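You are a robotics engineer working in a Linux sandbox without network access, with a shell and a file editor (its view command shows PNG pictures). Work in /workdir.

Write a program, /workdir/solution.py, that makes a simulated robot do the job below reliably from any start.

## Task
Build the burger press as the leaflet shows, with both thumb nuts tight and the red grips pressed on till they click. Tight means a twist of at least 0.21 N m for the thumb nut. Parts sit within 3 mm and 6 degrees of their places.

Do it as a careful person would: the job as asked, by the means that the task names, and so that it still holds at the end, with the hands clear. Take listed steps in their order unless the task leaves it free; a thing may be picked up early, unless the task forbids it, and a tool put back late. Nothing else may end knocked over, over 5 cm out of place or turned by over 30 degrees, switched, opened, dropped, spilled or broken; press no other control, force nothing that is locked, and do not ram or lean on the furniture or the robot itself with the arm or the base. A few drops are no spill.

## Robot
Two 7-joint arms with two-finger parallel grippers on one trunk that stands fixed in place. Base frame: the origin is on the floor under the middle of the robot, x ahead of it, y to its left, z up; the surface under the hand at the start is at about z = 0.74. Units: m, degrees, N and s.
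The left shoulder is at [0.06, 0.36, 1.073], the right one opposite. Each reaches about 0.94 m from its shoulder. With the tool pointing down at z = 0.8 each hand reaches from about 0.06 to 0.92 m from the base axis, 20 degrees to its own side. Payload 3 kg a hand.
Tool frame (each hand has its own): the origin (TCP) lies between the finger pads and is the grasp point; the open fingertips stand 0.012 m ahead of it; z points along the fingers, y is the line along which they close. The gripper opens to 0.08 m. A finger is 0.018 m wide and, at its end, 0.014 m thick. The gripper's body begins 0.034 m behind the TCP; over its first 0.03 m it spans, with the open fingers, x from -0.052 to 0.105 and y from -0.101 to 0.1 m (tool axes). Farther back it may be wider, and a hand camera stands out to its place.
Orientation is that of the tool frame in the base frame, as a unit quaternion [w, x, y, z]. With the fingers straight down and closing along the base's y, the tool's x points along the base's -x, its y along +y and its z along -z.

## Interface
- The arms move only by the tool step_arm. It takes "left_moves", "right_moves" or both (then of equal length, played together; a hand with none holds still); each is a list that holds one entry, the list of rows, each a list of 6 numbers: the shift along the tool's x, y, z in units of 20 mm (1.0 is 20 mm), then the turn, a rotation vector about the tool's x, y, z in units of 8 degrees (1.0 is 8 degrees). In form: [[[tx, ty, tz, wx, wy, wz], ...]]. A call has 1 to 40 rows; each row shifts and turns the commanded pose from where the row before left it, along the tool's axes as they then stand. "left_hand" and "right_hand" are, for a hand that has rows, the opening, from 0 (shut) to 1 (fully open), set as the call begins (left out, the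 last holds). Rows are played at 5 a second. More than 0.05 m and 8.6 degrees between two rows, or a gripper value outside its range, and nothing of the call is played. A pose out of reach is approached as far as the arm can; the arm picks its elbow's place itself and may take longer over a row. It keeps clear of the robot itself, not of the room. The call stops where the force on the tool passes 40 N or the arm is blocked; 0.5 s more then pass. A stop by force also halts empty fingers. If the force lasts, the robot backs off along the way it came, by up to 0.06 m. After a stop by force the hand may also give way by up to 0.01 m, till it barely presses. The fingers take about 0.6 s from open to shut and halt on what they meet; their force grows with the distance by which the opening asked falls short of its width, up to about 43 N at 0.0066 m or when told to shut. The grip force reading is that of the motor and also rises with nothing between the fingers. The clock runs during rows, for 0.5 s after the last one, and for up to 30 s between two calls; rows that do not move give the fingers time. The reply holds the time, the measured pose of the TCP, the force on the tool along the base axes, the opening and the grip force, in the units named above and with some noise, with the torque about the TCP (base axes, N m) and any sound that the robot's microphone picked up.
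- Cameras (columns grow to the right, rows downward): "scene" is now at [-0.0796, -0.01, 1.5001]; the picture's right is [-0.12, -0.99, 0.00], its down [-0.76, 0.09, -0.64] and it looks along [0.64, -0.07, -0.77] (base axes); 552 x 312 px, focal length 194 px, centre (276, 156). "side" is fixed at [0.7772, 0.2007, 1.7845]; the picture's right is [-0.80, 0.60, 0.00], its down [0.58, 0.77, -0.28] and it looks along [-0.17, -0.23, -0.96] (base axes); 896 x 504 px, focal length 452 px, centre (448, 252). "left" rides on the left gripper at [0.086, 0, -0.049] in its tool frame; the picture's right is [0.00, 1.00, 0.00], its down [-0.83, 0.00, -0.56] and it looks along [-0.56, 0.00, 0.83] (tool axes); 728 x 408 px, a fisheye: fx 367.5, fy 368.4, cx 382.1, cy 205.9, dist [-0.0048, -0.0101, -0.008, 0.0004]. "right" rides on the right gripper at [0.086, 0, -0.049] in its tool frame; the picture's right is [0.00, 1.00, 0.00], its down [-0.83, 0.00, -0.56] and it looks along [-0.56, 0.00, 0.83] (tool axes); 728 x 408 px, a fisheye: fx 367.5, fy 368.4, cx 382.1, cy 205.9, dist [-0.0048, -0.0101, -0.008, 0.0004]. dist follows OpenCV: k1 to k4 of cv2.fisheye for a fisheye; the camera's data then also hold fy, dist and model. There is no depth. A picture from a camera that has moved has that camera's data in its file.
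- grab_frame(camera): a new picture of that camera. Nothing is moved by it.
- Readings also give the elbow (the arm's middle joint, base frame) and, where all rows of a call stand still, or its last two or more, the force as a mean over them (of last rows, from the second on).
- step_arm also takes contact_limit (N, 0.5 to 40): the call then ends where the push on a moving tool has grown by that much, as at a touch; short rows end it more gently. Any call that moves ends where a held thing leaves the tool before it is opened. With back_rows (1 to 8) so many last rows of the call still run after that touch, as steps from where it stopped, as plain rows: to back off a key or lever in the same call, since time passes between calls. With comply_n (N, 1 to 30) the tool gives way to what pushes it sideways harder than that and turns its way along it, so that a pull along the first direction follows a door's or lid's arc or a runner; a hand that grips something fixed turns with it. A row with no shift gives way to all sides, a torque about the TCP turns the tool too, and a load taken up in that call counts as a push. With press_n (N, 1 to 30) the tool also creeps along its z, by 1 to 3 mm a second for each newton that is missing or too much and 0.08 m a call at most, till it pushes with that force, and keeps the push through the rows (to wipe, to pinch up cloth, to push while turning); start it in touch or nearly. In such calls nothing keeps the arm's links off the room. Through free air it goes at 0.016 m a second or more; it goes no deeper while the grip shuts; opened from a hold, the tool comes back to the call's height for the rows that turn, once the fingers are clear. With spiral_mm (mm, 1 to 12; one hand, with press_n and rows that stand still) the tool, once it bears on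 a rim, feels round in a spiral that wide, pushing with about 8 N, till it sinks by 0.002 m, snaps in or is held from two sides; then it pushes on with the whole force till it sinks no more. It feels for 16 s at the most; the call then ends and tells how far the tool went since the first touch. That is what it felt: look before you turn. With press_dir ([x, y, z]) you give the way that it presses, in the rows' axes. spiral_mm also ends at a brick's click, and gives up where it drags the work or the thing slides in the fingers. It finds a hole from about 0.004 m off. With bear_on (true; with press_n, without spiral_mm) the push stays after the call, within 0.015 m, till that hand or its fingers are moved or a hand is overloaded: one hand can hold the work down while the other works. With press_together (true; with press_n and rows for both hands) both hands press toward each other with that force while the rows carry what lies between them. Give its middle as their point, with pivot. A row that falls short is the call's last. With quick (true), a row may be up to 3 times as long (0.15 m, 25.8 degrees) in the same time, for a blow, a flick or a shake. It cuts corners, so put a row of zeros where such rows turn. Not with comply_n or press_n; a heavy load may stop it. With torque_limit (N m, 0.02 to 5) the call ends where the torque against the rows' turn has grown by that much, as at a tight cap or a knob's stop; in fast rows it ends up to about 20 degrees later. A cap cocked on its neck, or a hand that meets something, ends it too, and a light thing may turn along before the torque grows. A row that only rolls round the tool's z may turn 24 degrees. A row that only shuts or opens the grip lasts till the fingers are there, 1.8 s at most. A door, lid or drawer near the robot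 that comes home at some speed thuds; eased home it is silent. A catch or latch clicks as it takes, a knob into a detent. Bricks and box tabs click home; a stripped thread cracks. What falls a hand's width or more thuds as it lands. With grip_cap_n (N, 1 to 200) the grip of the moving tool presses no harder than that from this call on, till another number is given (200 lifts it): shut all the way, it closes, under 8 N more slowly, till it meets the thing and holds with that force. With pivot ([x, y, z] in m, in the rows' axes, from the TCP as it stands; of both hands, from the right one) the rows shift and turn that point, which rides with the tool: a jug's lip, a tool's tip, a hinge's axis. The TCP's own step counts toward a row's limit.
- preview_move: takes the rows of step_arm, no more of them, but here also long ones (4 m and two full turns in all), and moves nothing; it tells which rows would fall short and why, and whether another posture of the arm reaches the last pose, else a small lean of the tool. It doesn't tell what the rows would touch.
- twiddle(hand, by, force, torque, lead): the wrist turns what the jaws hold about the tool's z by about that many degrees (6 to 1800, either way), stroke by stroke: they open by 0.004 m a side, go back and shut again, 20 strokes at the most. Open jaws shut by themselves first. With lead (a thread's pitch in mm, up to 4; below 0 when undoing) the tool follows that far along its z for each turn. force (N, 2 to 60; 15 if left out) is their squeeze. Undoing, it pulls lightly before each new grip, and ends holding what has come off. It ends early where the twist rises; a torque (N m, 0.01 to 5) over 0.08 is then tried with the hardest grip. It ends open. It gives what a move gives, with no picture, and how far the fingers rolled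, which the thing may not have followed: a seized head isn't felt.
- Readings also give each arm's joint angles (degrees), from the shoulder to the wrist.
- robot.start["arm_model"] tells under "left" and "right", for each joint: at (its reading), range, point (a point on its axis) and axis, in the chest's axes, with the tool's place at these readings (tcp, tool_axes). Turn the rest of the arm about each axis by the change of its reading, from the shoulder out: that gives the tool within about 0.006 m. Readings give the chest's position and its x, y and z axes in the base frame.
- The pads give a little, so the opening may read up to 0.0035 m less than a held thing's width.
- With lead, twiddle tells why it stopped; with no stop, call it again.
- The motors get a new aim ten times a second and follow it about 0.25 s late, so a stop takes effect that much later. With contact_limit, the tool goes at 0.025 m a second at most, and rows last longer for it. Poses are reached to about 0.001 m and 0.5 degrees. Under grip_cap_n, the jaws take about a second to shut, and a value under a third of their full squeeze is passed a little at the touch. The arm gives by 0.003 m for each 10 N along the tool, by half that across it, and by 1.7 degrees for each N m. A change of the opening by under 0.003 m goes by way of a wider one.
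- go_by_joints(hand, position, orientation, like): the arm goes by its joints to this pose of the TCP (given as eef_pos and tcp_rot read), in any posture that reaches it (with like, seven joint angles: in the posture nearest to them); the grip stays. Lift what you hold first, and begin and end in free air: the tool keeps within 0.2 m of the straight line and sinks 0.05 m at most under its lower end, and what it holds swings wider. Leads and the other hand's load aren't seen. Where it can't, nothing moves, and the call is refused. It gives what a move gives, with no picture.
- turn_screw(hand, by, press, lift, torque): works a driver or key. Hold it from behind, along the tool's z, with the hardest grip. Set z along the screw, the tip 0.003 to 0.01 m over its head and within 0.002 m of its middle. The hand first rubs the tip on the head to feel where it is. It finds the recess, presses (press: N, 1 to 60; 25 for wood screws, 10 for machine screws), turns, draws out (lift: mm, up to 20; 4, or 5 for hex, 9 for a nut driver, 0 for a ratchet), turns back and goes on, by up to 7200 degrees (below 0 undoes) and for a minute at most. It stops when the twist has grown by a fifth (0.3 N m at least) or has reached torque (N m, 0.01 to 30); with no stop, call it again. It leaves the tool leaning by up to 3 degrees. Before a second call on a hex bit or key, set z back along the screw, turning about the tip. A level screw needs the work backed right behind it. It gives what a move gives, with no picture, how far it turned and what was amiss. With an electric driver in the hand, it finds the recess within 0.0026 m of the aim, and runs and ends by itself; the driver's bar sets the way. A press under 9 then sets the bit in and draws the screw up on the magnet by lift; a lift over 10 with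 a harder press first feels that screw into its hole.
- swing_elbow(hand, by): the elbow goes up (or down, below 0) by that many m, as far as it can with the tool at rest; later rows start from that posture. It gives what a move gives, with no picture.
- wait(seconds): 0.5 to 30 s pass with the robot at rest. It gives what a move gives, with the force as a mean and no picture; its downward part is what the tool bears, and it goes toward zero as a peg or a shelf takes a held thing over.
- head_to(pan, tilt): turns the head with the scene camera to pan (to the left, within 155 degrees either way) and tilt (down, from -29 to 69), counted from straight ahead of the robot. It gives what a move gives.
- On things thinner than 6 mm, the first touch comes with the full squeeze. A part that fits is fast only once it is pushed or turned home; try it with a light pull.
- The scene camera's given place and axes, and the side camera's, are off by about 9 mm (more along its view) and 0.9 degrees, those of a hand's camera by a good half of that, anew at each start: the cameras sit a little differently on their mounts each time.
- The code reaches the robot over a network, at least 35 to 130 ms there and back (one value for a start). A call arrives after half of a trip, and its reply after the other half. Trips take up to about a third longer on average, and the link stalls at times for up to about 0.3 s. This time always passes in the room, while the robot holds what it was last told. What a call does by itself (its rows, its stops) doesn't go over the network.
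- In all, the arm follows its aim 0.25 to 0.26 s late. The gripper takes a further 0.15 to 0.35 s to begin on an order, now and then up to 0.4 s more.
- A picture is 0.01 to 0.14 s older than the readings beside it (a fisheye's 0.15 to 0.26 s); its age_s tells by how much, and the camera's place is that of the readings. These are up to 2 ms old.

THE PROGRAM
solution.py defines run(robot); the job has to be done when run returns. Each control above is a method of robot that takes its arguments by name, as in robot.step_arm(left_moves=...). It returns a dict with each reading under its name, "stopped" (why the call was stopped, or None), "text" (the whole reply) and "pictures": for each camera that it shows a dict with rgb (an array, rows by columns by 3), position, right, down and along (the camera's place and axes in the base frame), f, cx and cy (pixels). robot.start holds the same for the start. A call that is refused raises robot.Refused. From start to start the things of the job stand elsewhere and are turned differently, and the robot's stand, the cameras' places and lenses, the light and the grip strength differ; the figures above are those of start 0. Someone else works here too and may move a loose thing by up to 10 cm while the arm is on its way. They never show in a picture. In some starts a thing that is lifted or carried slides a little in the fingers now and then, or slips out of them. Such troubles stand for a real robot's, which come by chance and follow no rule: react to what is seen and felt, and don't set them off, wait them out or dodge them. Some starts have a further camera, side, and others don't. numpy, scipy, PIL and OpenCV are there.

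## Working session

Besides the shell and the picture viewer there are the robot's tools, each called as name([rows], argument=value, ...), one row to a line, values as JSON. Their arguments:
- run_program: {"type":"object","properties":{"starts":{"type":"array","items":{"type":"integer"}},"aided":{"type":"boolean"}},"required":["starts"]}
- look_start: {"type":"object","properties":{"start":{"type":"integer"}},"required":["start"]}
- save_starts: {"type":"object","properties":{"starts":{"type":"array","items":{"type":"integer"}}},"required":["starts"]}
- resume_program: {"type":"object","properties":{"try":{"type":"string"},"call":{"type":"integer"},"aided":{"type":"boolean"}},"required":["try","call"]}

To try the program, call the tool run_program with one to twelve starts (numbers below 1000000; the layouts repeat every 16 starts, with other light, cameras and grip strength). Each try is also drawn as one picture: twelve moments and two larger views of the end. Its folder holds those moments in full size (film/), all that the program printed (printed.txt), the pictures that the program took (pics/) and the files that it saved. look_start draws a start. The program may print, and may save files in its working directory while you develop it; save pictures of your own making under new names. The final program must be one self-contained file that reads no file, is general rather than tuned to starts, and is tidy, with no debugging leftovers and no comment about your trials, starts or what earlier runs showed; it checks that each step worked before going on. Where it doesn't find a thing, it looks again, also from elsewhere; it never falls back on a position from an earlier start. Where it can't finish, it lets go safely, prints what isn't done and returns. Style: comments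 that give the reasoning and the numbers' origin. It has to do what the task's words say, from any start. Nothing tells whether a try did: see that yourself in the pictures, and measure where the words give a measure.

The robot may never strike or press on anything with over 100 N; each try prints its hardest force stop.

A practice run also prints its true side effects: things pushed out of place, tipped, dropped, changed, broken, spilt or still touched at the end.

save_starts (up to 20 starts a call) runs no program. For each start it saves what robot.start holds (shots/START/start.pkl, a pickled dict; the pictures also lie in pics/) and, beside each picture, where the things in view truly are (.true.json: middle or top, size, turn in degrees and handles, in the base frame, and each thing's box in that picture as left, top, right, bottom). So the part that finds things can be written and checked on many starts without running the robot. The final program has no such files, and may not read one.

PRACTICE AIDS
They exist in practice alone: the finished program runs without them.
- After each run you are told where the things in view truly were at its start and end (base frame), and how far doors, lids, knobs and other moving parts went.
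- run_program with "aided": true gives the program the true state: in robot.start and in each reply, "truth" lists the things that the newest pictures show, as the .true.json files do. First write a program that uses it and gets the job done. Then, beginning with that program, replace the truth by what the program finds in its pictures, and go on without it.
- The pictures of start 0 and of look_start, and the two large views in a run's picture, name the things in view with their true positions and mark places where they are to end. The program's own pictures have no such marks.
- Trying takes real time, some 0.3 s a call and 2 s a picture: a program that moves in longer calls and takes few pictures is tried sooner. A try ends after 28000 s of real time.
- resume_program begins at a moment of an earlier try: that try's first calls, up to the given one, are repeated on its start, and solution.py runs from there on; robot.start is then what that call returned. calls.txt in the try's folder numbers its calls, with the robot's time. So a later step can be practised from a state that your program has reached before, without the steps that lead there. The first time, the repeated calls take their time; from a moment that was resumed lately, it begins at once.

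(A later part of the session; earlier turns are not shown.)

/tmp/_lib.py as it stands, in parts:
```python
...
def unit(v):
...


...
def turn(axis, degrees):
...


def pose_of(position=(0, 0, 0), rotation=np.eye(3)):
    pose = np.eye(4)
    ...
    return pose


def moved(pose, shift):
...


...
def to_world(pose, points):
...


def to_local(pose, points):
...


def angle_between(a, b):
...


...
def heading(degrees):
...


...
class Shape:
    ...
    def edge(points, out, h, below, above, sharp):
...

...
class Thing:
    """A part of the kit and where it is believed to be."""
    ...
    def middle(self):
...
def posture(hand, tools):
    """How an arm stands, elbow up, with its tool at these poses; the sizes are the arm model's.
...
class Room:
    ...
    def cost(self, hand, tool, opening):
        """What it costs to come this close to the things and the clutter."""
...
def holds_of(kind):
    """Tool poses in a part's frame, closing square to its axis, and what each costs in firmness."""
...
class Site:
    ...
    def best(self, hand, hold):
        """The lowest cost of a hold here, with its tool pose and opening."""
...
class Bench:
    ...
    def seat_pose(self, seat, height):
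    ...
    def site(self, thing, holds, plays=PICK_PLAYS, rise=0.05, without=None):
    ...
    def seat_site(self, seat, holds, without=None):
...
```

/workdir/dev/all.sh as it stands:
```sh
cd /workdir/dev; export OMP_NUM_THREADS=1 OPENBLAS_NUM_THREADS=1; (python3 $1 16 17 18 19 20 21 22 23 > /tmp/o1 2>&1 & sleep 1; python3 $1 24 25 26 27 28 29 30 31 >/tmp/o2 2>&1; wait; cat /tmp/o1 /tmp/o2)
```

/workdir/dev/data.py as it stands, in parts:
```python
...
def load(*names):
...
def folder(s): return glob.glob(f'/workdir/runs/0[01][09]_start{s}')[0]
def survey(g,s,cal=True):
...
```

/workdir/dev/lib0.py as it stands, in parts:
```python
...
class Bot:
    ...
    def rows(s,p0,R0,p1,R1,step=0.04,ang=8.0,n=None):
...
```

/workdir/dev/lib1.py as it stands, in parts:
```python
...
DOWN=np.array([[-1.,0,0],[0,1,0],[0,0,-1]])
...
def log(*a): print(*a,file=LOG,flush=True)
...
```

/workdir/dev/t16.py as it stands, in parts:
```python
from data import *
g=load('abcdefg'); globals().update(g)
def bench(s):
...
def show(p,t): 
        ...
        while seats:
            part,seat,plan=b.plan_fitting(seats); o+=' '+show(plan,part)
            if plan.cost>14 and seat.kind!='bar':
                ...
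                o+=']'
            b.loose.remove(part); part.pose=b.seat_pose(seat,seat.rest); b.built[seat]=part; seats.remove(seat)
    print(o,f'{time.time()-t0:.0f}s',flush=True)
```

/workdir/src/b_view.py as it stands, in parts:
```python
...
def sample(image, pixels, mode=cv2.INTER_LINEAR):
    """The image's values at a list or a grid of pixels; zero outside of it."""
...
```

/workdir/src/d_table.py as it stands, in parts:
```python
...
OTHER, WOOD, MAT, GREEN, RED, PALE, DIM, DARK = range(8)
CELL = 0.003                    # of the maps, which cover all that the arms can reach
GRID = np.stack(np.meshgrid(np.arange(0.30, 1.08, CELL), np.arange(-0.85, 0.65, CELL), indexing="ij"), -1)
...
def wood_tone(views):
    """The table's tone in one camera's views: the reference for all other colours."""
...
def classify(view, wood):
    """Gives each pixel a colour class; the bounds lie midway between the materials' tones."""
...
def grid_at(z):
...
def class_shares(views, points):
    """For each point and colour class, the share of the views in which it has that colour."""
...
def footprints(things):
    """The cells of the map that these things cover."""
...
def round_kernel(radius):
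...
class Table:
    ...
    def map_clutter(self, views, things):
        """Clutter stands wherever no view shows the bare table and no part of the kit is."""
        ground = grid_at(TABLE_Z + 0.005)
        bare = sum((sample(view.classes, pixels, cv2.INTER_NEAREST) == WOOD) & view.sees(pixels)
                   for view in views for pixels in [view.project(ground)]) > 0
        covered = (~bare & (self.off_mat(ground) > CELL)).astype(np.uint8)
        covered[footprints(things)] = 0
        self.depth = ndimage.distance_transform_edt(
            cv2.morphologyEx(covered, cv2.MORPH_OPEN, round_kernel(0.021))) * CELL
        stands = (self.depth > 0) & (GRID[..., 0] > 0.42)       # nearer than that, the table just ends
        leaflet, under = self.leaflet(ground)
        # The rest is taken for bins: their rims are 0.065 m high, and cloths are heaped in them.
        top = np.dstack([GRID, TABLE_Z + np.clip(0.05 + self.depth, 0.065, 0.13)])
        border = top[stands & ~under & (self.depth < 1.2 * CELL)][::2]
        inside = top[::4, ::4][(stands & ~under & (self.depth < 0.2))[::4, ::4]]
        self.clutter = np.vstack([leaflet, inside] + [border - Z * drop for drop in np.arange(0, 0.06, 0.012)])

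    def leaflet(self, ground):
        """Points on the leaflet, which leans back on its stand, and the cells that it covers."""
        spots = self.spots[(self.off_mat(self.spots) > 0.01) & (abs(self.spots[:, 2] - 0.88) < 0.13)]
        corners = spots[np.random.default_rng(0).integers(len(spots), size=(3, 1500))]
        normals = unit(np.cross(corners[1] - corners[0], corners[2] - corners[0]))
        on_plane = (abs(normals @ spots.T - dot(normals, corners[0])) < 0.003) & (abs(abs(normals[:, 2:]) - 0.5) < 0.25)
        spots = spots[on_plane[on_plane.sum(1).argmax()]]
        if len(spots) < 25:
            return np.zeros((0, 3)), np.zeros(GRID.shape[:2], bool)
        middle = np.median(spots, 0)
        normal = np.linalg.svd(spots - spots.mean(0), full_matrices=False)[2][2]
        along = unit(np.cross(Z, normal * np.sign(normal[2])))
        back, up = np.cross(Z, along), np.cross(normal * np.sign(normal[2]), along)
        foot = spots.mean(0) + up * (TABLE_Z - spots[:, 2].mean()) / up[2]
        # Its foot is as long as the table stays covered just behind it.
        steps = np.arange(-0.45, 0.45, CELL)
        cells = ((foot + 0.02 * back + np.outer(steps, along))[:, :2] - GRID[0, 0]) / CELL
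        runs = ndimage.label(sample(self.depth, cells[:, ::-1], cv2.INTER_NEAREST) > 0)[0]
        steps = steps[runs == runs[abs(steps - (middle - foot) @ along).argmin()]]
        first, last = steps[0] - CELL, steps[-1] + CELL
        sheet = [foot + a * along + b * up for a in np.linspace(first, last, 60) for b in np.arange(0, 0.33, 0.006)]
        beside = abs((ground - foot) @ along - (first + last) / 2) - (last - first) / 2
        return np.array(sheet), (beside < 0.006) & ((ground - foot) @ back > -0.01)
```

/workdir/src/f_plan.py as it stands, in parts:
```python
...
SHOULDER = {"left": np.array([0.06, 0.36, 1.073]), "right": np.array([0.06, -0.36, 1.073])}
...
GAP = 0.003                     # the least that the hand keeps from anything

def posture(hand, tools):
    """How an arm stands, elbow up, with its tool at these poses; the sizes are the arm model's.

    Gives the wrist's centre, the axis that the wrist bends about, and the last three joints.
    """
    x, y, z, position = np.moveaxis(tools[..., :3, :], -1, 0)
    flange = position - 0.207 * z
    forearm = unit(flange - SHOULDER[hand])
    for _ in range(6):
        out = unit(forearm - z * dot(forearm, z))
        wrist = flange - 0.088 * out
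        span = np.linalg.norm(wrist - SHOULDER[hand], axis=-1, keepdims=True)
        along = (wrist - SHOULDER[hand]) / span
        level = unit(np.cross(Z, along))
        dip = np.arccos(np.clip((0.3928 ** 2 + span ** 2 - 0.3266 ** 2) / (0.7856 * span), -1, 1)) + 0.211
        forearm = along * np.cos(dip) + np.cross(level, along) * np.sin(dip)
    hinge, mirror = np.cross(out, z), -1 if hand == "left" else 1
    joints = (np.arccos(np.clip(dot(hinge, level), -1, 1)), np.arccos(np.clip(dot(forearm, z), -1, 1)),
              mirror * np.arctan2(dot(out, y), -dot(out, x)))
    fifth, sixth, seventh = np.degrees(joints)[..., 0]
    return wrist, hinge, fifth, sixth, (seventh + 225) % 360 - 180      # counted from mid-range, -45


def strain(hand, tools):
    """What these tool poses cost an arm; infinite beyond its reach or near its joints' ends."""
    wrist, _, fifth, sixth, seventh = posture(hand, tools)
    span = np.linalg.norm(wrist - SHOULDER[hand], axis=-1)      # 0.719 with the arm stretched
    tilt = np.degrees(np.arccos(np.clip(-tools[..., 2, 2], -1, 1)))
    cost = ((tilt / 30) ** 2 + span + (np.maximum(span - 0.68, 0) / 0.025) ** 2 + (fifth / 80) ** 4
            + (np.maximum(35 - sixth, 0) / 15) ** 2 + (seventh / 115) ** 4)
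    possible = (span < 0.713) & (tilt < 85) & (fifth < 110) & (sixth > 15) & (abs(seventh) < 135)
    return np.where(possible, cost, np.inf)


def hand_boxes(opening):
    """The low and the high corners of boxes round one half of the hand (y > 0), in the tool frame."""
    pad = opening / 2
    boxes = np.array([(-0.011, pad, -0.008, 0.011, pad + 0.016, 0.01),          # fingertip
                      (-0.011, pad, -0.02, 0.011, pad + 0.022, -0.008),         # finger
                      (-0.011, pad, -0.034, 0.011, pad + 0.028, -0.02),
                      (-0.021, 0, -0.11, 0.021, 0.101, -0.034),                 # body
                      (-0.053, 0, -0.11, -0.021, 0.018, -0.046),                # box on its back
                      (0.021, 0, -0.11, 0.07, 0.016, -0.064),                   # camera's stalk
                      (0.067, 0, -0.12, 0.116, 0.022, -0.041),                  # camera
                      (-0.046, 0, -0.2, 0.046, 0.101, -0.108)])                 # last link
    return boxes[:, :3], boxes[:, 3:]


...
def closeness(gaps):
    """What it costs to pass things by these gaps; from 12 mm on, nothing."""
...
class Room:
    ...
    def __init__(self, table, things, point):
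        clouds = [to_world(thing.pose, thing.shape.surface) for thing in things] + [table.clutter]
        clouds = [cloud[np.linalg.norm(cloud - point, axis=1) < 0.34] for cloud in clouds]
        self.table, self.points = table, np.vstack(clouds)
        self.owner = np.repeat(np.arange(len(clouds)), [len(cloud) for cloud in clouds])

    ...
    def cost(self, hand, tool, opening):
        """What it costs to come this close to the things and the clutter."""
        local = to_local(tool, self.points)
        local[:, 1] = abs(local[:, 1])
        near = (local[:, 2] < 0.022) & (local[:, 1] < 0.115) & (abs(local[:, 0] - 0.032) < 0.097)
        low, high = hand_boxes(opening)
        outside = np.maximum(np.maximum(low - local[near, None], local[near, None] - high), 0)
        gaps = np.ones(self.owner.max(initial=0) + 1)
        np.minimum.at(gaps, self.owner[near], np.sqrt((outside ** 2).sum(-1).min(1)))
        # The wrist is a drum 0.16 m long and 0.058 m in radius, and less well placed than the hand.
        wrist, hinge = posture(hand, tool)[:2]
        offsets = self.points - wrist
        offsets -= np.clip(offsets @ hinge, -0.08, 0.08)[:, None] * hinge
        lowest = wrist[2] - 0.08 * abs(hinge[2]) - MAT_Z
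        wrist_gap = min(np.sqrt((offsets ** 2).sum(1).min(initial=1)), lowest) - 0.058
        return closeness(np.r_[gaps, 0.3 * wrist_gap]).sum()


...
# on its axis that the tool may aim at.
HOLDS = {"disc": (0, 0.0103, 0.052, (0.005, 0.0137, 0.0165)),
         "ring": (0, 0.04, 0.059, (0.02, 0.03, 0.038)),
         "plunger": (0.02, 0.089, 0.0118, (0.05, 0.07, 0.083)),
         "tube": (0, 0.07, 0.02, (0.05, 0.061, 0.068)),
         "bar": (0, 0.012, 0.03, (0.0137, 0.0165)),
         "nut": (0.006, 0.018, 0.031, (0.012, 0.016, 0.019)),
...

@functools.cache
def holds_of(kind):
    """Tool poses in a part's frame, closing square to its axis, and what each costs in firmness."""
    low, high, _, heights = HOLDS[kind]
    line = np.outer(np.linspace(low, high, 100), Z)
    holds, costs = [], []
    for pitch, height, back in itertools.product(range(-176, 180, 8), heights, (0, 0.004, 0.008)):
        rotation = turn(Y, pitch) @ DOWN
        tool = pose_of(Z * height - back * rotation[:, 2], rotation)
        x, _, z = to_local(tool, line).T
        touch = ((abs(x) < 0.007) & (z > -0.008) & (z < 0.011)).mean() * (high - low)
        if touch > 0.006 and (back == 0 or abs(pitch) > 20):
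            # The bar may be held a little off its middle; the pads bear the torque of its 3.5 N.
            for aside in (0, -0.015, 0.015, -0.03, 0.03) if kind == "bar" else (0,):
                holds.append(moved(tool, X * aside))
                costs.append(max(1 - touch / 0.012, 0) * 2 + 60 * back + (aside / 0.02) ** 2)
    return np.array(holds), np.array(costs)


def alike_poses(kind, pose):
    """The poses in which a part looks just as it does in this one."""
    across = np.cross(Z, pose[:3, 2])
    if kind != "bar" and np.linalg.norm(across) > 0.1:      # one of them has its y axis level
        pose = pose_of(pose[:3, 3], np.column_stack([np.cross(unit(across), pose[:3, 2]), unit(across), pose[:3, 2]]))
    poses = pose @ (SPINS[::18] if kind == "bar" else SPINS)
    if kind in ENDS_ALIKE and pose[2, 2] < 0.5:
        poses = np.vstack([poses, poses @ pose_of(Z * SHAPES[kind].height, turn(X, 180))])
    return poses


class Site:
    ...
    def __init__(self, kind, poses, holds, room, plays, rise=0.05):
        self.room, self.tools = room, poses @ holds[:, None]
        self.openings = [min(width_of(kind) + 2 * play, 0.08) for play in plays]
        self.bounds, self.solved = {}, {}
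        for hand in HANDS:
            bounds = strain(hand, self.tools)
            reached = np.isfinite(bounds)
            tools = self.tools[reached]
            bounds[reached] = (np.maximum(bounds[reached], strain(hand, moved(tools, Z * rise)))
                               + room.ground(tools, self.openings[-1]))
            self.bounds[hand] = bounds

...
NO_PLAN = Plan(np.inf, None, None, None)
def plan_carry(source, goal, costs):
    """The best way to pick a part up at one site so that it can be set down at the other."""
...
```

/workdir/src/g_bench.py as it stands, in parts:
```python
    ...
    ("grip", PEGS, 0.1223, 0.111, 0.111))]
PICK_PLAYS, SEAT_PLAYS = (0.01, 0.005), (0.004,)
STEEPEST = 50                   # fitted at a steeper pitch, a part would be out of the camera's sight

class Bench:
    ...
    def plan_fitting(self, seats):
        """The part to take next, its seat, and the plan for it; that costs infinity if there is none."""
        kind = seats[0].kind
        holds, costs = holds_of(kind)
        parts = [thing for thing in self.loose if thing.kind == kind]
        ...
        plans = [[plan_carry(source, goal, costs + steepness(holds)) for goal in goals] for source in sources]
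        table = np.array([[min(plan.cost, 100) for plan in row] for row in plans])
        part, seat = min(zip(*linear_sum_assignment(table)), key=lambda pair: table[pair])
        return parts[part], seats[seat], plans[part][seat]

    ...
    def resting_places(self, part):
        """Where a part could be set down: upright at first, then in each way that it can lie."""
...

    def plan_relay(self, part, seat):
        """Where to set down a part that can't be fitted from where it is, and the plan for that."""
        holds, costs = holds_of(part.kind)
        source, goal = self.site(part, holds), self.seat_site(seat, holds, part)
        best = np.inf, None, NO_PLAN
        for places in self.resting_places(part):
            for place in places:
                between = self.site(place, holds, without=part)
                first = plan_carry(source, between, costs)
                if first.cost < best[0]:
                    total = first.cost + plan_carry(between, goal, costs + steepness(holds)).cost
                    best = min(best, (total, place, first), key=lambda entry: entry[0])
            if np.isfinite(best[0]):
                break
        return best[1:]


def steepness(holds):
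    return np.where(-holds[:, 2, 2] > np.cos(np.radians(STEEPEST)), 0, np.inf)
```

View /workdir/view/a.png

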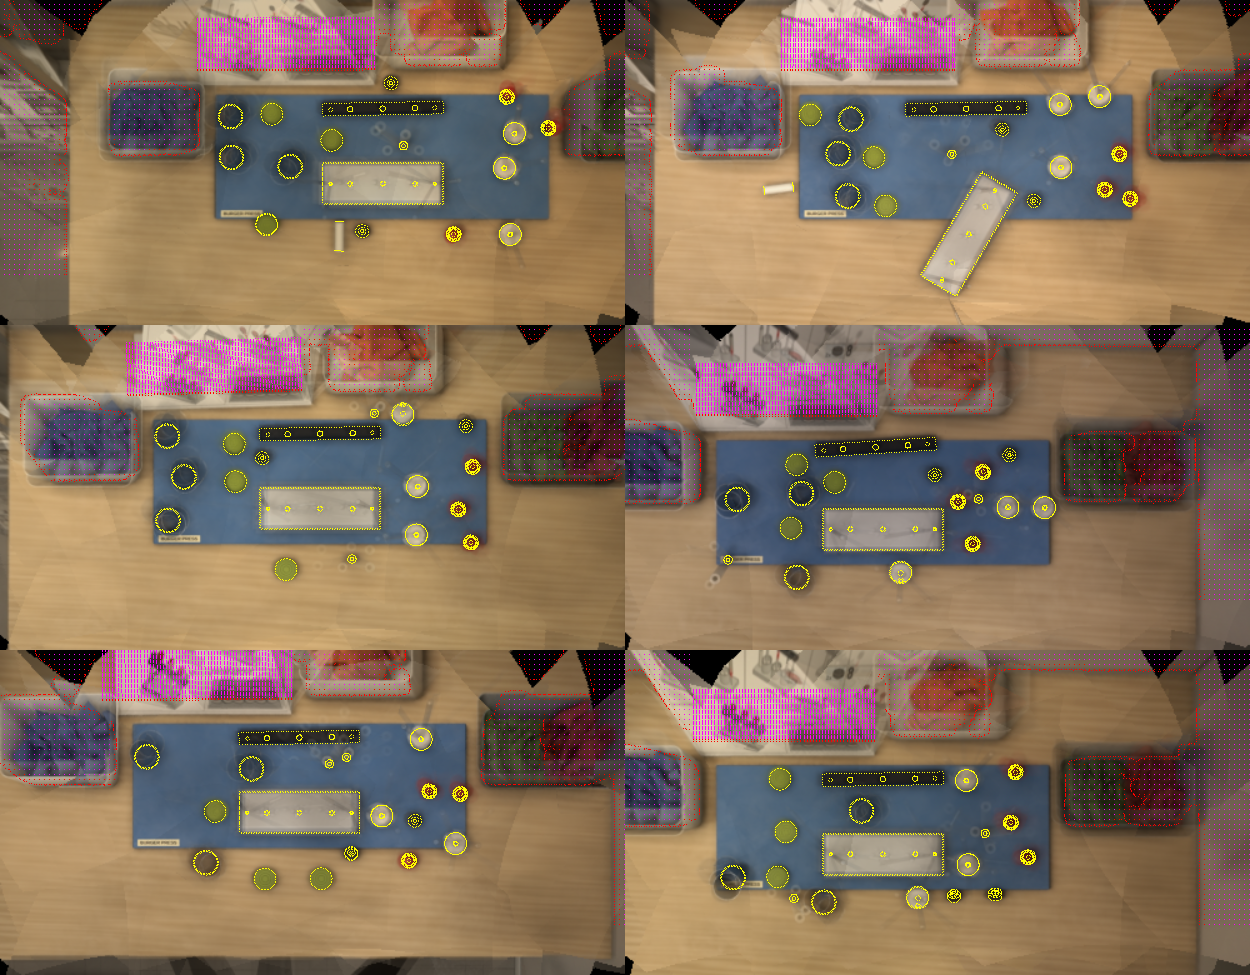

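```bash
cd /workdir; python3 - <<'E'
p='/workdir/src/d_table.py'; s=open(p).read()
s=s.replace('''        # Its foot is as long as the table stays covered just behind it.
        steps = np.arange(-0.45, 0.45, CELL)
        cells = ((foot + 0.02 * back + np.outer(steps, along))[:, :2] - GRID[0, 0]) / CELL
        runs = ndimage.label(sample(self.depth, cells[:, ::-1], cv2.INTER_NEAREST) > 0)[0]
''','''        # It ends where the table's colour shows along its lower edge.
        steps = np.arange(-0.45, 0.45, CELL)
        runs = ndimage.label(class_shares(views, foot + 0.008 * up + np.outer(steps, along))[:, WOOD] < 0.3)[0]
''').replace("self.leaflet(ground)","self.leaflet(views, ground)").replace("def leaflet(self, ground)","def leaflet(self, views, ground)")
open(p,'w').write(s)
E
cd dev; cat > t19.py <<'E'
from t16 import *
for s in map(int,sys.argv[1:]):
    b=bench(s); V,T=survey(g,s)
    for h in HANDS:
        w=wood_tone([v for v in V if v.hand==h])
        for v in V:
            if v.hand==h: classify(v,w)
    d,th=pickle.load(open(folder(s)+'/bench.pkl','rb')); b.table.map_clutter(V,b.things); pickle.dump((b.table.__dict__,th),open(folder(s)+'/bench.pkl','wb'))
    L=b.table.leaflet(V,grid_at(.745))[0]; L=L[L[:,2]<.741]-b.table.mat[:3,3]; print(s,np.round(L[0,:2],3),np.round(L[-1,:2],3),end=' | ')
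E
bash all.sh t19.py; echo; bash all.sh t16.py
```

```text
16 [0.177 0.452] [0.176 0.026] | 17 [0.174 0.442] [0.172 0.019] | 18 [0.17  0.662] [0.173 0.017] | 19 [0.171 0.44 ] [0.169 0.017] | 20 [0.172 0.444] [0.172 0.018] | 21 [0.18  0.433] [0.17  0.007] | 22 [0.176 0.443] [0.174 0.017] | 23 [0.171 0.442] [0.183 0.019] | 24 [0.187 0.458] [0.176 0.036] | 25 [0.175 0.446] [0.173 0.02 ] | 26 [0.181 0.634] [0.178 0.019] | 27 [0.185 0.663] [0.176 0.033] | 28 [0.167 0.594] [0.171 0.018] | 29 [0.186 0.452] [0.179 0.029] | 30 [0.165 0.31 ] [ 0.164 -0.113] | 31 [0.173 0.443] [0.173 0.017] | 
L0 DI r4.1 l4.1 l4.8 RI l2.1 l2.2 l2.2 PL r2.0 r2.0 r2.0 TU r2.5 r2.7 BA r4.2 NU r2.0 --[l4.1/t14p80@0.45,0.16,40>r3.3/t24p16] GR r2.2 r2.5 r2.5 35s
L1 DI l3.9 l4.0 r4.3 RI r2.1 l2.3 l2.3 PL r1.9 r2.1 r2.6/t9p24 TU l2.7 r2.8 BA r4.1 NU l2.3 r2.4 GR r2.2 r2.2 r5.9/t38p40 20s
L2 DI r4.2 --[--] --[--] RI r2.2 r2.4 l3.8 PL r2.0 r2.0 r2.1 TU r2.8 --[l10.0/t18p72@0.51,0.07,0>r2.5] BA r4.0n NU r2.4 --[--] GR r2.6 r2.9 r3.1 47s
L3 DI l3.9 l3.9 --[--] RI l2.1 l2.3 r2.5 PL r2.0 r2.0 r2.1 TU r2.6 r4.0 BA r3.1 NU r2.9 r3.1 GR r2.2 r2.4 r6.9/t29p48 20s
L4 DI l3.9 l4.1 l6.1 RI l2.2 l2.2 l2.5 PL r2.0 r2.2 r2.4 TU r2.6 --[--] BA r5.1 NU r2.1 r2.2 GR r2.2 r2.2 r2.2 26s
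L5 DI l3.9 r4.4 l5.1 RI l2.2 l2.3 r2.3 PL r2.0 r2.0 r2.6/t9p24 TU r2.5 r2.6 BA -- NU l2.5 r2.8 GR r2.2 r2.2 r3.0 26s
L6 DI l4.7 l7.6n --[--] RI r2.2 l2.3 l2.5 PL r2.0 r2.0 r3.1/t4p24 TU r2.6 r2.8 BA r4.6 NU r2.1 r2.2 GR r2.2 r2.6 r2.7 27s
L7 DI l3.9 r4.7 l4.7 RI l2.3 l2.3 l2.7 PL r2.0 r2.0 r4.0/t15p32 TU r2.6 r3.3 BA r6.4 NU r2.6 l2.6 GR r2.3 r2.3 r2.3 18s
L8 DI l3.9 r4.5 r5.0 RI r2.1 l2.4 r2.5 PL r1.9 r2.0 r2.1 TU r2.5 r2.5 BA r4.1 NU r2.3 l3.4 GR r2.2 r2.2 --[--] 31s
L9 DI l3.8 l4.0 l4.5 RI l2.0 r2.2 l2.2 PL r2.0 r2.0 l2.3 TU r2.5 l2.6 BA -- NU r2.1 r2.2 GR r2.2 r2.3 l2.3 25s
L10 DI l3.9 l4.0 r5.0/t22p0 RI l2.2 l2.2 l2.4 PL r2.0 r2.2 l2.3 TU l2.8 r3.7 BA -- NU l2.3 r2.5 GR r2.3 r2.4 r2.7 20s
L11 DI l3.8 r4.3 l4.6 RI r2.2 l2.1 l2.4 PL r2.1 r2.4 r2.4/t8p24 TU l2.8 l3.2 BA r5.2 NU r2.0 r2.2 GR r2.2 r2.3 r2.5 18s
L12 DI l3.9 l3.9 r4.0 RI r2.2 l2.3 l2.6 PL r2.0 r2.1 r2.5 TU r2.8 r2.9 BA -- NU r2.2 r2.6 GR r2.3 r2.4 r2.4 16s
L13 DI r4.5 r4.7 l5.4 RI l2.2 r2.2 l2.4 PL r2.0 r2.1 l2.4 TU l2.6 r2.7 BA r3.1 NU r2.1 r2.2 GR r2.2 r2.3 r2.3 27s
L14 DI l3.8 l4.0 r6.0 RI l2.2 l2.2 r2.3 PL r1.9 r2.0 r2.7 TU l2.5 r2.6 BA r3.6 NU r2.1 r4.3/t14p24 GR r2.1 r2.4 r2.5 21s
L15 DI l3.9 l4.2 l5.4 RI r2.1 l2.1 l2.2 PL r2.1 l2.1 l2.2 TU r2.5 l2.7 BA l5.6 NU l3.4/t27p16 l4.4/t29p16 GR r2.3 r2.3 r2.4 24s
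```

```bash
cd /workdir/dev; cat > t20.py <<'E'
from t16 import *
def upto(s,kind):
    b=bench(s)
    for seats in STEPS:
        if seats[0].kind==kind: return b,seats
        for seat in seats:
            p=[t for t in b.loose if t.kind==seat.kind][0]; b.loose.remove(p); p.pose=b.seat_pose(seat,seat.rest); b.built[seat]=p
def summ(site,holds):
    o=''
    for h in HANDS:
        c=np.array([site.best(h,i)[0] for i in range(len(holds))]); pit=np.degrees(np.arctan2(-holds[:,0,2],-holds[:,2,2]))
        ok=sorted(set(np.round(pit[np.isfinite(c)]).astype(int).tolist()))
        o+=f' {h[0]}: reach {np.isfinite(site.bounds[h]).sum()} best {c.min():.1f} pitch {ok}'
    return o
if __name__=='__main__':
  for a in sys.argv[1:]:
    s,k=a.split(':'); b,seats=upto(int(s),k); holds,costs=holds_of(k); print(a)
    for t in b.loose:
        if t.kind==k: print('  part',np.round(t.middle,2),summ(b.site(t,holds),holds))
    for seat in seats: print('  seat',np.round(b.seat_pose(seat,0)[:2,3],2),summ(b.seat_site(seat,holds),holds))
E
python3 t20.py 18:disc 19:disc 22:disc 18:nut 20:tube 24:grip 21:bar 2>&1 | cut -c1-260
```

```text
18:disc
  part [ 0.74 -0.15  0.76]  l: reach 0 best inf pitch [] r: reach 27 best 1.0 pitch [0]
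  part [ 0.8  -0.    0.76]  l: reach 0 best inf pitch [] r: reach 0 best inf pitch []
  part [0.54 0.01 0.75]  l: reach 38 best 0.9 pitch [-32, -24, -16, -8, 8, 16, 24, 32, 40, 48] r: reach 40 best 0.9 pitch [-32, -24, -16, -8, 8, 16, 24, 32, 40, 48]
  seat [ 0.64 -0.35]  l: reach 0 best inf pitch [] r: reach 852 best 2.6 pitch [0]
  seat [ 0.64 -0.27]  l: reach 125 best inf pitch [] r: reach 843 best 2.6 pitch [0]
  seat [ 0.64 -0.19]  l: reach 360 best inf pitch [] r: reach 845 best 2.5 pitch [0]
19:disc
  part [0.71 0.01 0.76]  l: reach 27 best 0.7 pitch [0] r: reach 27 best 0.7 pitch [0]
  part [0.79 0.04 0.76]  l: reach 0 best inf pitch [] r: reach 0 best inf pitch []
  part [0.59 0.04 0.76]  l: reach 27 best 0.7 pitch [0] r: reach 27 best 0.6 pitch [0]
  seat [ 0.56 -0.29]  l: reach 289 best inf pitch [] r: reach 737 best inf pitch []
  seat [ 0.53 -0.21]  l: reach 621 best 2.5 pitch [0] r: reach 705 best inf pitch []
  seat [ 0.5  -0.14]  l: reach 769 best 2.5 pitch [0] r: reach 685 best inf pitch []
22:disc
  part [0.67 0.15 0.76]  l: reach 27 best 4.4 pitch [0] r: reach 0 best inf pitch []
  part [0.48 0.01 0.75]  l: reach 18 best 0.9 pitch [-32, -24, -16, -8, 8, 16, 24, 32] r: reach 20 best 0.9 pitch [-32, -24, -16, -8, 8, 16, 24, 32]
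  part [ 0.43 -0.25  0.75]  l: reach 27 best 0.7 pitch [0] r: reach 0 best inf pitch []
  seat [ 0.59 -0.3 ]  l: reach 173 best inf pitch [] r: reach 814 best 3.0 pitch [0]
  seat [ 0.59 -0.22]  l: reach 475 best 3.3 pitch [0] r: reach 828 best 2.9 pitch [0]
  seat [ 0.59 -0.14]  l: reach 655 best 2.5 pitch [0] r: reach 843 best 2.7 pitch [0]
18:nut
  part [ 0.52 -0.22  0.75]  l: reach 291 best 0.9 pitch [-24, -16, -8, 0, 8, 16, 24, 32, 40, 48] r: reach 202 best 0.9 pitch [8, 16, 24, 32, 40, 48]
  part [ 0.88 -0.29  0.75]  l: reach 0 best inf pitch [] r: reach 62 best inf pitch []
  seat [ 0.64 -0.39]  l: reach 0 best inf pitch [] r: reach 2769 best 1.4 pitch [-80, -72, -64, -56, -48, -40, -32, -24, -16, -8, 0, 8, 16, 24, 32, 40, 48, 56, 64, 72, 80]
  seat [ 0.64 -0.14]  l: reach 1574 best 1.6 pitch [-80, -72, -64, -56, -48, -40, -32, -24, -16, -8, 0, 8, 16, 24, 32, 40, 48, 56, 64, 72, 80] r: reach 2633 best 1.4 pitch [-72, -64, -56, -48, -40, -32, -24, -16, -8, 0, 8, 16, 24, 32, 40, 48, 56, 64, 72, 80]
20:tube
  part [ 0.71 -0.14  0.78]  l: reach 933 best 1.0 pitch [-48, -40, -32, -24, -16, -8, 8, 16, 24, 32, 40, 48, 56, 64, 72, 80] r: reach 2038 best 0.7 pitch [-40, -32, -24, -16, -8, 0, 8, 16, 24, 32, 40, 48, 56, 64, 72, 80]
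  part [0.63 0.28 0.75]  l: reach 61 best 1.4 pitch [-80, -72, -64] r: reach 0 best inf pitch []
  seat [ 0.62 -0.24]  l: reach 1057 best 2.4 pitch [-72, -64, -56, -48, -40, -32, -24, -16, -8, 8, 16, 24, 32, 40, 48, 56, 64, 72, 80] r: reach 2859 best 1.9 pitch [-72, -64, -56, -48, -40, -32, -24, -16, -8, 0, 8, 16, 24, 32, 40, 48, 56, 64, 72, 80]
  seat [ 0.41 -0.11]  l: reach 2790 best 1.9 pitch [-72, -64, -56, -48, -40, -32, -24, -16, -8, 0, 8, 16, 24, 32, 40, 48, 56, 64, 72, 80] r: reach 2873 best 2.0 pitch [-32, -24, -16, -8, 0, 8, 16, 24, 32, 40, 48, 56, 64, 72, 80]
24:grip
  part [ 0.76 -0.57  0.77]  l: reach 0 best inf pitch [] r: reach 737 best 0.7 pitch [-24, -16, -8, 0, 8, 16, 24, 32, 40, 48, 56]
  part [ 0.56 -0.57  0.77]  l: reach 0 best inf pitch [] r: reach 986 best 0.6 pitch [-32, -24, -16, -8, 0, 8, 16, 24, 32, 40, 48, 56]
  part [ 0.84 -0.5   0.76]  l: reach 0 best inf pitch [] r: reach 31 best 1.3 pitch [-160, -152]
  seat [ 0.59 -0.35]  l: reach 315 best 3.4 pitch [-48, -40, -32, 32, 40, 48, 56, 64, 72, 80] r: reach 2089 best 1.3 pitch [-72, -64, -56, -48, -40, -32, -24, -16, -8, 0, 8, 16, 24, 32, 40, 48, 56, 64, 72, 80]
  seat [ 0.59 -0.27]  l: reach 773 best 1.9 pitch [-56, -48, -40, -32, -24, -16, -8, 8, 16, 24, 32, 40, 48, 56, 64, 72, 80] r: reach 2039 best 1.3 pitch [-80, -72, -64, -56, -48, -40, -32, -24, -16, -8, 0, 8, 16, 24, 32, 40, 48, 56, 64, 72, 80]
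  seat [ 0.59 -0.19]  l: reach 1113 best 1.5 pitch [-72, -64, -56, -48, -40, -32, -24, -16, -8, 0, 8, 16, 24, 32, 40, 48, 56, 64, 72, 80] r: reach 2008 best 1.3 pitch [-80, -72, -64, -56, -48, -40, -32, -24, -16, -8, 0, 8, 16, 24, 32, 40, 48, 56, 64, 72, 80]
21:bar
  part [ 0.77 -0.17  0.76]  l: reach 0 best inf pitch [] r: reach 35 best inf pitch []
  seat [ 0.59 -0.17]  l: reach 163 best 1.5 pitch [-8, 0, 8, 16, 24, 40] r: reach 269 best 1.4 pitch [-8, 0, 8, 16, 24, 32, 40]
```

```bash
cd /workdir/dev; cat > t21.py <<'E'
from t20 import *
np.set_printoptions(suppress=True,linewidth=220,precision=2)
b,seats=upto(19,'disc'); holds,costs=holds_of('disc'); S=b.seat_site(seats[1],holds)
i=[i for i in range(len(holds)) if holds[i,2,2]<-.999]; print(holds[i,2,3],angle_between(b.base.axis,Z))
for h in HANDS:
  T=S.tools[i[0]][::3]; print(h,S.bounds[h][i[0]][::3],np.array([S.room.cost(h,t,.06) for t in T]),np.array(posture(h,T)[2:]).round(0),sep='\n')
for p in([.43,-.25,.7535],[.40,-.54,.76],[.40,-.36,.76],[.45,-.36,.76]): print(p,np.array(posture('right',pose_of(p,DOWN))[2:]))
E
python3 t21.py
```

```text
[0.01 0.01] 3.3488856730013126
left
[ inf 1.82 1.02 0.73 0.67 0.66 0.67 0.74 1.06 1.9   inf  inf]
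[inf inf inf inf inf inf inf inf inf inf inf inf]
[[   3.    3.    3.    3.    3.    3.    3.    3.    3.    3.    3.    3.]
 [  44.   44.   44.   44.   44.   44.   44.   44.   44.   44.   44.   44.]
 [-149. -119.  -89.  -59.  -29.    1.   31.   61.   91.  121.  151. -179.]]
right
[inf inf inf inf inf inf inf inf inf inf inf inf]
[inf inf inf inf inf inf inf inf inf inf inf inf]
[[   8.    8.    8.    8.    8.    8.    8.    8.    8.    8.    8.    8.]
 [  13.   13.   13.   13.   13.   13.   13.   13.   13.   13.   13.   13.]
 [ -44.  -74. -104. -134. -164.  166.  136.  106.   76.   46.   16.  -14.]]
[0.43, -0.25, 0.7535] [ 0.    3.8  61.56]
[0.4, -0.54, 0.76] [ 0.    4.65 17.1 ]
[0.4, -0.36, 0.76] [ 180.     18.33 -135.  ]
[0.45, -0.36, 0.76] [ 0.    5.21 45.  ]
```

```bash
cd /workdir; python3 - <<'E'
p='/workdir/src/f_plan.py'; s=open(p).read()
i=s.index("def posture"); j=s.index("def hand_boxes")
s=s[:i]+'''def posture(hand, tools):
    """How an arm stands, elbow up, with its tool at these poses; the sizes are the arm model's.

    Gives the wrist's centre, the axis that the wrist bends about, and the last three joints.
    """
    x, y, z, position = np.moveaxis(tools[..., :3, :], -1, 0)
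    flange = position - 0.207 * z
    forearm = unit(flange - SHOULDER[hand])
    level = unit(np.cross(Z, forearm))
    for _ in range(6):
        # With its wrist nearly straight, the arm swings the elbow rather than rolls the forearm.
        out = unit(forearm - z * dot(forearm, z) + 0.6 * np.cross(z, level) * dot(forearm, z) ** 4)
        wrist = flange - 0.088 * out
        span = np.linalg.norm(wrist - SHOULDER[hand], axis=-1, keepdims=True)
        along = (wrist - SHOULDER[hand]) / span
        dip = np.arccos(np.clip((0.3928 ** 2 + span ** 2 - 0.3266 ** 2) / (0.7856 * span), -1, 1)) + 0.211
        forearm = along * np.cos(dip) + np.cross(unit(np.cross(Z, along)), along) * np.sin(dip)
    hinge, mirror = np.cross(out, z), -1 if hand == "left" else 1
    fifth, sixth, seventh = np.degrees([np.arccos(np.clip(dot(hinge, level), -1, 1)),
                                        np.arctan2(dot(forearm, out), dot(forearm, z)),
                                        np.arctan2(mirror * dot(out, y), -dot(out, x))])[..., 0]
    return wrist, hinge, fifth, sixth, (seventh + 225) % 360 - 180      # counted from mid-range, -45


def strain(hand, tools):
    """What these tool poses cost an arm; infinite beyond its reach or near its joints' ends."""
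    wrist, _, fifth, sixth, seventh = posture(hand, tools)
    span = np.linalg.norm(wrist - SHOULDER[hand], axis=-1)      # 0.719 with the arm stretched
    tilt = np.degrees(np.arccos(np.clip(-tools[..., 2, 2], -1, 1)))
    cost = ((tilt / 30) ** 2 + span + (np.maximum(span - 0.68, 0) / 0.025) ** 2 + (fifth / 80) ** 4
            + (np.maximum(25 - sixth, 0) / 25) ** 2 + (seventh / 115) ** 4)
    possible = (span < 0.713) & (tilt < 85) & (fifth < 110) & (sixth > -20) & (abs(seventh) < 135)
    return np.where(possible, cost, np.inf)


'''+s[j:]
s=s.replace("(-0.011, pad, -0.008, 0.011, pad + 0.016, 0.01),          # fingertip","(-0.008, pad, -0.008, 0.008, pad + 0.016, 0.01),          # fingertip")
s=s.replace("(0.005, 0.0137, 0.0165)","(0.005, 0.0137, 0.015, 0.0165)").replace("(0.0137, 0.0165)","(0.0137, 0.015, 0.0165)")
s=s.replace("(0, 0.004, 0.008)","(0, 0.005, 0.009)").replace("(z < 0.011))","(z < 0.012))").replace("touch > 0.006","touch > 0.0055")
open(p,'w').write(s)
E
cd dev; cat > t21.py <<'E'
from t20 import *
import re
np.set_printoptions(suppress=True,linewidth=220,precision=1)
V,T=survey(g,16)
L=[l for l in open(folder(16)+'/log.txt')][:14]
for v,l in zip(V,L):
    j=eval(l[l.rindex('['):]); w,h,a,b_,c=posture(v.hand,v.tool); print(np.array([a,b_,c-45]),j[4:],end=' | ')
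print()
def why(b,t,h):
    holds,costs=holds_of(t.kind); S=b.site(t,holds); B=S.bounds[h]+costs[:,None]; R=S.room; names=[x.kind for x in b.things if x is not t]+['self','clutter']; rows=[]
    for i in zip(*np.nonzero(np.isfinite(B))):
        T=S.tools[i]; l=to_local(T,R.points); l[:,1]=abs(l[:,1]); lo,hi=hand_boxes(S.openings[-1]); D=np.maximum(lo-l[:,None],l[:,None]-hi).max(-1); k=np.unravel_index(D.argmin(),D.shape)
        rows.append((D.min(),f"gap {D.min()*1e3:.1f} box {k[1]} {names[R.owner[k[0]]]} {np.round(R.points[k[0]],3).tolist()} tcp {np.round(T[:3,3],3).tolist()} z {np.round(T[:3,2],2).tolist()} x {np.round(T[:3,0],2).tolist()} cost {R.cost(h,T,S.openings[-1]):.1f}"))
    for r in sorted(rows)[::-1][:2]: print('  ',r[1])
for s,k,f in((18,'nut',lambda t:-t.middle[0]),(21,'bar',id),(25,'bar',id),(26,'bar',id)):
    b,_=upto(s,k); print(s,k); why(b,min([t for t in b.loose if t.kind==k],key=f),'right')
E
python3 t21.py; bash all.sh t16.py | grep -E -- "--|\["
```

```text
[ 1.5 62.8 12.7] [2.5, 62.7, 12.0] | [ 2.4 62.2 19.6] [5.2, 62.3, 17.5] | [ 7.6 68.  33.7] [4.5, 67.6, 36.1] | [  4.   65.5 -16.8] [-5.1, 65.4, -16.0] | [ 1.9 93.2  4.4] [-2.0, 93.0, 6.6] | [ 1.  90.5 -2.5] [-1.1, 90.4, -2.5] | [  4.6  55.7 -63.3] [-7.1, 55.8, -61.6] | [  4.8  54.5 -83.4] [-5.1, 54.4, -83.2] | [  28.5   46.7 -103.3] [-38.4, 49.3, -97.0] | [  21.    33.2 -131.1] [-28.9, 33.9, -124.2] | [   4.4   56.8 -142.2] [2.6, 56.5, -140.8] | [  26.6   44.  -112.2] [-36.1, 46.1, -105.8] | [ 19.7  82.1 -49.6] [-32.0, 85.5, -43.7] | [   0.5   48.4 -128.5] [1.0, 48.2, -128.8] | 
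18 nut
   gap 2.5 box 0 clutter [0.887, -0.253, 0.761] tcp [0.874, -0.29, 0.764] z [0.53, 0.02, -0.85] x [0.85, 0.03, 0.53] cost inf
   gap 2.3 box 0 clutter [0.887, -0.253, 0.761] tcp [0.873, -0.29, 0.763] z [0.64, 0.03, -0.77] x [0.77, 0.03, 0.64] cost inf
21 bar
   gap 0.3 box 3 clutter [0.87, -0.205, 0.805] tcp [0.768, -0.185, 0.767] z [-0.0, 0.14, -0.99] x [0.02, -0.99, -0.14] cost inf
   gap 0.3 box 3 clutter [0.87, -0.205, 0.805] tcp [0.768, -0.172, 0.768] z [-0.01, 0.41, -0.91] x [-0.02, 0.91, 0.41] cost inf
25 bar
   gap -9.4 box 3 clutter [0.87, -0.004, 0.805] tcp [0.787, 0.015, 0.768] z [-0.02, 0.41, -0.91] x [0.05, -0.91, -0.41] cost inf
   gap -13.3 box 3 clutter [0.876, -0.01, 0.805] tcp [0.787, 0.015, 0.768] z [-0.03, 0.53, -0.85] x [-0.05, 0.85, 0.53] cost inf
26 bar
   gap 1.6 box 3 clutter [0.921, -0.1, 0.805] tcp [0.818, -0.058, 0.768] z [-0.01, 0.53, -0.85] x [-0.01, 0.85, 0.53] cost inf
   gap 1.5 box 3 clutter [0.921, -0.106, 0.805] tcp [0.818, -0.055, 0.766] z [-0.01, 0.64, -0.77] x [-0.01, 0.77, 0.64] cost inf
L2 DI r3.6 r3.7 r5.2 RI r2.1 r2.3 l3.8 PL r1.8 r2.0 r2.1 TU r2.8 l8.2/t42p48 BA r3.8n NU r2.1 --[--] GR r2.1 r2.9 r3.0 58s
L5 DI r3.4 r3.5 l3.7 RI r2.1 l2.1 l2.3 PL r2.0 r2.0 r2.1 TU r2.4 r2.5 BA -- NU r2.1 r2.7 GR r2.0 r2.1 r3.0 36s
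L8 DI r3.5 r3.6 l3.8 RI r1.9 r2.2 l2.4 PL r1.8 r1.9 r2.0 TU r2.4 r2.5 BA r3.9 NU r2.0 r2.4 GR r2.0 r2.2 --[--] 50s
L9 DI l3.4 l3.5 l3.6 RI l2.0 l2.0 r2.2 PL r1.9 r2.0 l2.1 TU l2.3 r2.5 BA -- NU r2.1 r2.2 GR r2.2 r2.2 r2.3 46s
L10 DI l3.7 l3.7 r4.1/t22p0 RI l2.1 l2.1 l2.4 PL r2.0 r2.1 r2.2 TU l2.8 r3.6 BA -- NU r2.1 l2.3 GR r2.2 r2.4 r2.7 39s
L12 DI r3.5 r3.5 l3.6 RI r2.2 l2.3 l2.6 PL r2.0 r2.0 r2.5 TU r2.8 r2.9 BA -- NU r2.1 r2.3 GR r2.2 r2.3 r2.3 30s
```

```bash
cd /workdir; python3 - <<'E'
p='/workdir/src/f_plan.py'; s=open(p).read()
s=s.replace("(span < 0.713) & (tilt < 85) & (fifth","(span < 0.713) & (fifth")
s=s.replace('''        return closeness(np.r_[gaps, 0.3 * wrist_gap]).sum()
''','''        # The clutter is drawn generously, so the hand may go right up to it if nothing else will do.
        squeeze = 6.0 if gaps[-1] < GAP else 0
        return closeness(np.r_[gaps[:-1], gaps[-1] + 0.9 * GAP, 0.3 * wrist_gap]).sum() + squeeze
''')
s=s.replace("gaps = np.ones(self.owner.max(initial=0) + 1)","gaps = np.ones(self.count)")
s=s.replace("self.table, self.points = table, np.vstack(clouds)","self.table, self.points, self.count = table, np.vstack(clouds), len(clouds)")
i=s.index("@functools.cache"); j=s.index("def alike_poses")
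s=s[:i]+'''def touch(kind, tool):
    """Over what length the pads of a tool at this pose, in a part's frame, touch the part."""
    low, high, width, _ = HOLDS[kind]
    lines = np.outer(np.linspace(low, high, 100), Z) + X * tool[0, 3] * (kind == "bar") + Y * [[[width / 2]], [[-width / 2]]]
    x, _, z = np.moveaxis(to_local(tool, lines), -1, 0)
    return ((abs(x) < 0.007) & (z > -0.008) & (z < 0.012)).mean(1).min() * (high - low)


@functools.cache
def holds_of(kind):
    """Tool poses in a part's frame, closing square to its axis, and what each costs in firmness."""
    holds, costs = [], []
    # The bar may be held a little off its middle: the pads bear the torque of its 3.5 N.
    asides = (0, -0.015, 0.015) if kind == "bar" else (0,)
    for pitch, height, back, aside in itertools.product(range(-176, 180, 8), HOLDS[kind][3], (0, 0.005, 0.009), asides):
        rotation = turn(Y, pitch) @ DOWN
        tool = pose_of(Z * height + X * aside - back * rotation[:, 2], rotation)
        if touch(kind, tool) > 0.0055 and (back == 0 or abs(pitch) > 20):
            holds.append(tool)
            costs.append(2 * max(1 - touch(kind, tool) / 0.012, 0) + 60 * (back + abs(aside)))
    return np.array(holds), np.array(costs)


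@functools.cache
def pinches():
    """Holds that do for sliding the bar: anywhere along it, and with the pads up to 8 degrees askew."""
    options = list(itertools.product(range(-32, 33, 8), (-7, 0, 7), (0.0137, 0.018, 0.02), np.linspace(-0.125, 0.125, 11)))
    holds = np.array([pose_of((aside, 0, height), turn(X, roll) @ turn(Y, pitch) @ DOWN)
                      for pitch, roll, height, aside in options])
    touches = np.array([touch("bar", tool) for tool in holds])
    costs = 4 * (1 - touches / 0.012) + 15 * abs(holds[:, 0, 3])
    return holds[touches > 0.003], costs[touches > 0.003]


'''+s[j:]
s=s.replace('''            bounds = strain(hand, self.tools)
            reached = np.isfinite(bounds)
''','''            bounds, downward = np.full(self.tools.shape[:2], np.inf), self.tools[..., 2, 2] < -0.1
            bounds[downward] = strain(hand, self.tools[downward])
            reached = np.isfinite(bounds)
''')
open(p,'w').write(s)

p='/workdir/src/d_table.py'; s=open(p).read()
s=s.replace("first, last = steps[0] - CELL, steps[-1] + CELL","first, last = steps[0], steps[-1]").replace("(beside < 0.006)","(beside < 0.009)")
open(p,'w').write(s)

p='/workdir/src/g_bench.py'; s=open(p).read()
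s=s.replace("(0.01, 0.005), (0.004,)","(0.01, 0.006, 0.004), (0.004,)")
i=s.index("    def plan_relay"); j=s.index("def steepness")
s=s[:i]+'''    def plan_relay(self, part, seat):
        """Where to set down a part that can't well be fitted from where it is, and the plan for that.

        The plan's cost includes the fitting.  If no place allows that yet, a step toward it will do.
        """
        holds, costs = holds_of(part.kind)
        source, goal = self.site(part, holds), self.seat_site(seat, holds, part)
        best = None, NO_PLAN
        for rank, places in enumerate(self.resting_places(part)):
            for place in places:
                between = self.site(place, holds, without=part)
                plan = plan_carry(source, between, costs)
                if plan.cost < best[1].cost:
                    later = min(plan_carry(between, goal, costs + steepness(holds)).cost, HOPELESS + 20 * rank)
                    best = min(best, (place, plan._replace(cost=plan.cost + later)), key=cost_of)
            if best[1].cost < HOPELESS:
                break
        return best

    def plan_slide(self, bar, seat):
        """Where to slide a bar that can't well be lifted from where it is, and the plan for that."""
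        (holds, costs), (slides, slide_costs) = holds_of("bar"), pinches()
        source, goal = self.site(bar, slides), self.seat_site(seat, holds, bar)
        others = [thing for thing in self.things if thing is not bar]
        blocked = ndimage.binary_dilation(footprints(others) | (self.table.depth > 0), round_kernel(0.009))
        best = None, NO_PLAN
        for length, angle in itertools.product((0.03, 0.06, 0.09), range(90, 271, 45)):
            way = [Thing("bar", moved(bar.pose, heading(angle) * length * k / 3)) for k in (1, 2, 3)]
            ends = to_world(way[-1].pose, np.array([(0.1, 0, 0), (-0.1, 0, 0)]))
            if (footprints(way) & blocked).any() or (self.table.level(ends) != self.table.level(bar.middle)).any():
                continue
            plan = plan_carry(source, self.site(way[-1], slides, without=bar), slide_costs)
            later = plan_carry(self.site(way[-1], holds, without=bar), goal, costs + steepness(holds)).cost
            best = min(best, (way[-1], plan._replace(cost=plan.cost + later + 10 * length)), key=cost_of)
        return best

    def plan_next(self, seats):
        """The part to take next, its seat, where to put it down first if at all, and the plan."""
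        part, seat, direct = self.plan_fitting(seats)
        if direct.cost > AWKWARD:
            place, plan = (self.plan_slide if part.kind == "bar" else self.plan_relay)(part, seat)
            if plan.cost < 1.5 * direct.cost:
                return part, seat, place, plan
        return part, seat, None, direct


def cost_of(option):
    return option[1].cost


'''+s[j:]
s=s.replace("min(plan.cost, 100)","min(plan.cost, HOPELESS)")
s=s.replace("STEEPEST = 50 ","AWKWARD, HOPELESS = 7, 100      # costs of plans; an easy one costs 2 to 4\nSTEEPEST = 50 ")
open(p,'w').write(s)

p='/workdir/dev/t16.py'; s=open(p).read()
i=s.index("            part,seat,plan=b.plan_fitting"); j=s.index("            b.loose.remove(part)")
s=s[:i]+'''            for _ in range(4):
                part,seat,pl,plan=b.plan_next(seats); o+=' '+show(plan,part)
                if pl is None: break
                part.pose=pl.pose; o+=f'[@{pl.middle[0]:.2f},{pl.middle[1]:.2f},{angle_between(pl.axis,Z):.0f}]'
'''+s[j:]
s=s.replace("    print(o,","    print(re.sub(r' [lr][1-4]\\.\\d(?= |$)','',o),").replace("from data import *","from data import *\nimport re")
open(p,'w').write(s)
E
cd dev; bash all.sh t19.py >/dev/null; bash all.sh t16.py
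```

```text
L0 DI RI PL TU BA NU r6.7/t28p64[@0.53,-0.20,40] r3.0/t24p16 GR 60s
L1 DI RI PL TU BA NU GR r5.9/t38p40 41s
L2 DI r5.2 RI PL TU l10.2/t42p48[@0.64,0.08,0] BA r4.0n NU r4.4n GR 45s
L3 DI RI PL TU r3.8/t24p24 BA NU GR r6.9/t29p48 35s
L4 DI RI PL TU l11.6/t42p132[@0.60,0.15,0] BA NU GR 33s
L5 DI RI PL TU BA r7.2[@0.75,-0.15,0] NU GR 40s
L6 DI RI PL r2.8/t4p24 TU BA NU GR 36s
L7 DI RI PL r4.0/t15p32 TU BA r5.9 NU GR 29s
L8 DI RI PL TU BA NU GR r142.6/t13p152[@0.42,-0.09,139] r10.5/t43p96[@0.42,-0.09,73] r5.5/t41p32 64s
L9 DI RI PL TU BA r9.6[@0.74,0.09,0] NU GR 51s
L10 DI r4.1/t22p0 RI PL TU BA r9.0[@0.80,-0.09,0] NU GR 39s
L11 DI RI PL TU BA NU GR 32s
L12 DI RI PL TU BA -- NU GR 31s
L13 DI RI PL TU BA NU GR 40s
L14 DI RI PL TU BA NU GR 33s
L15 DI RI PL TU BA NU l3.2/t20p24 l3.5/t29p16 GR 37s
```

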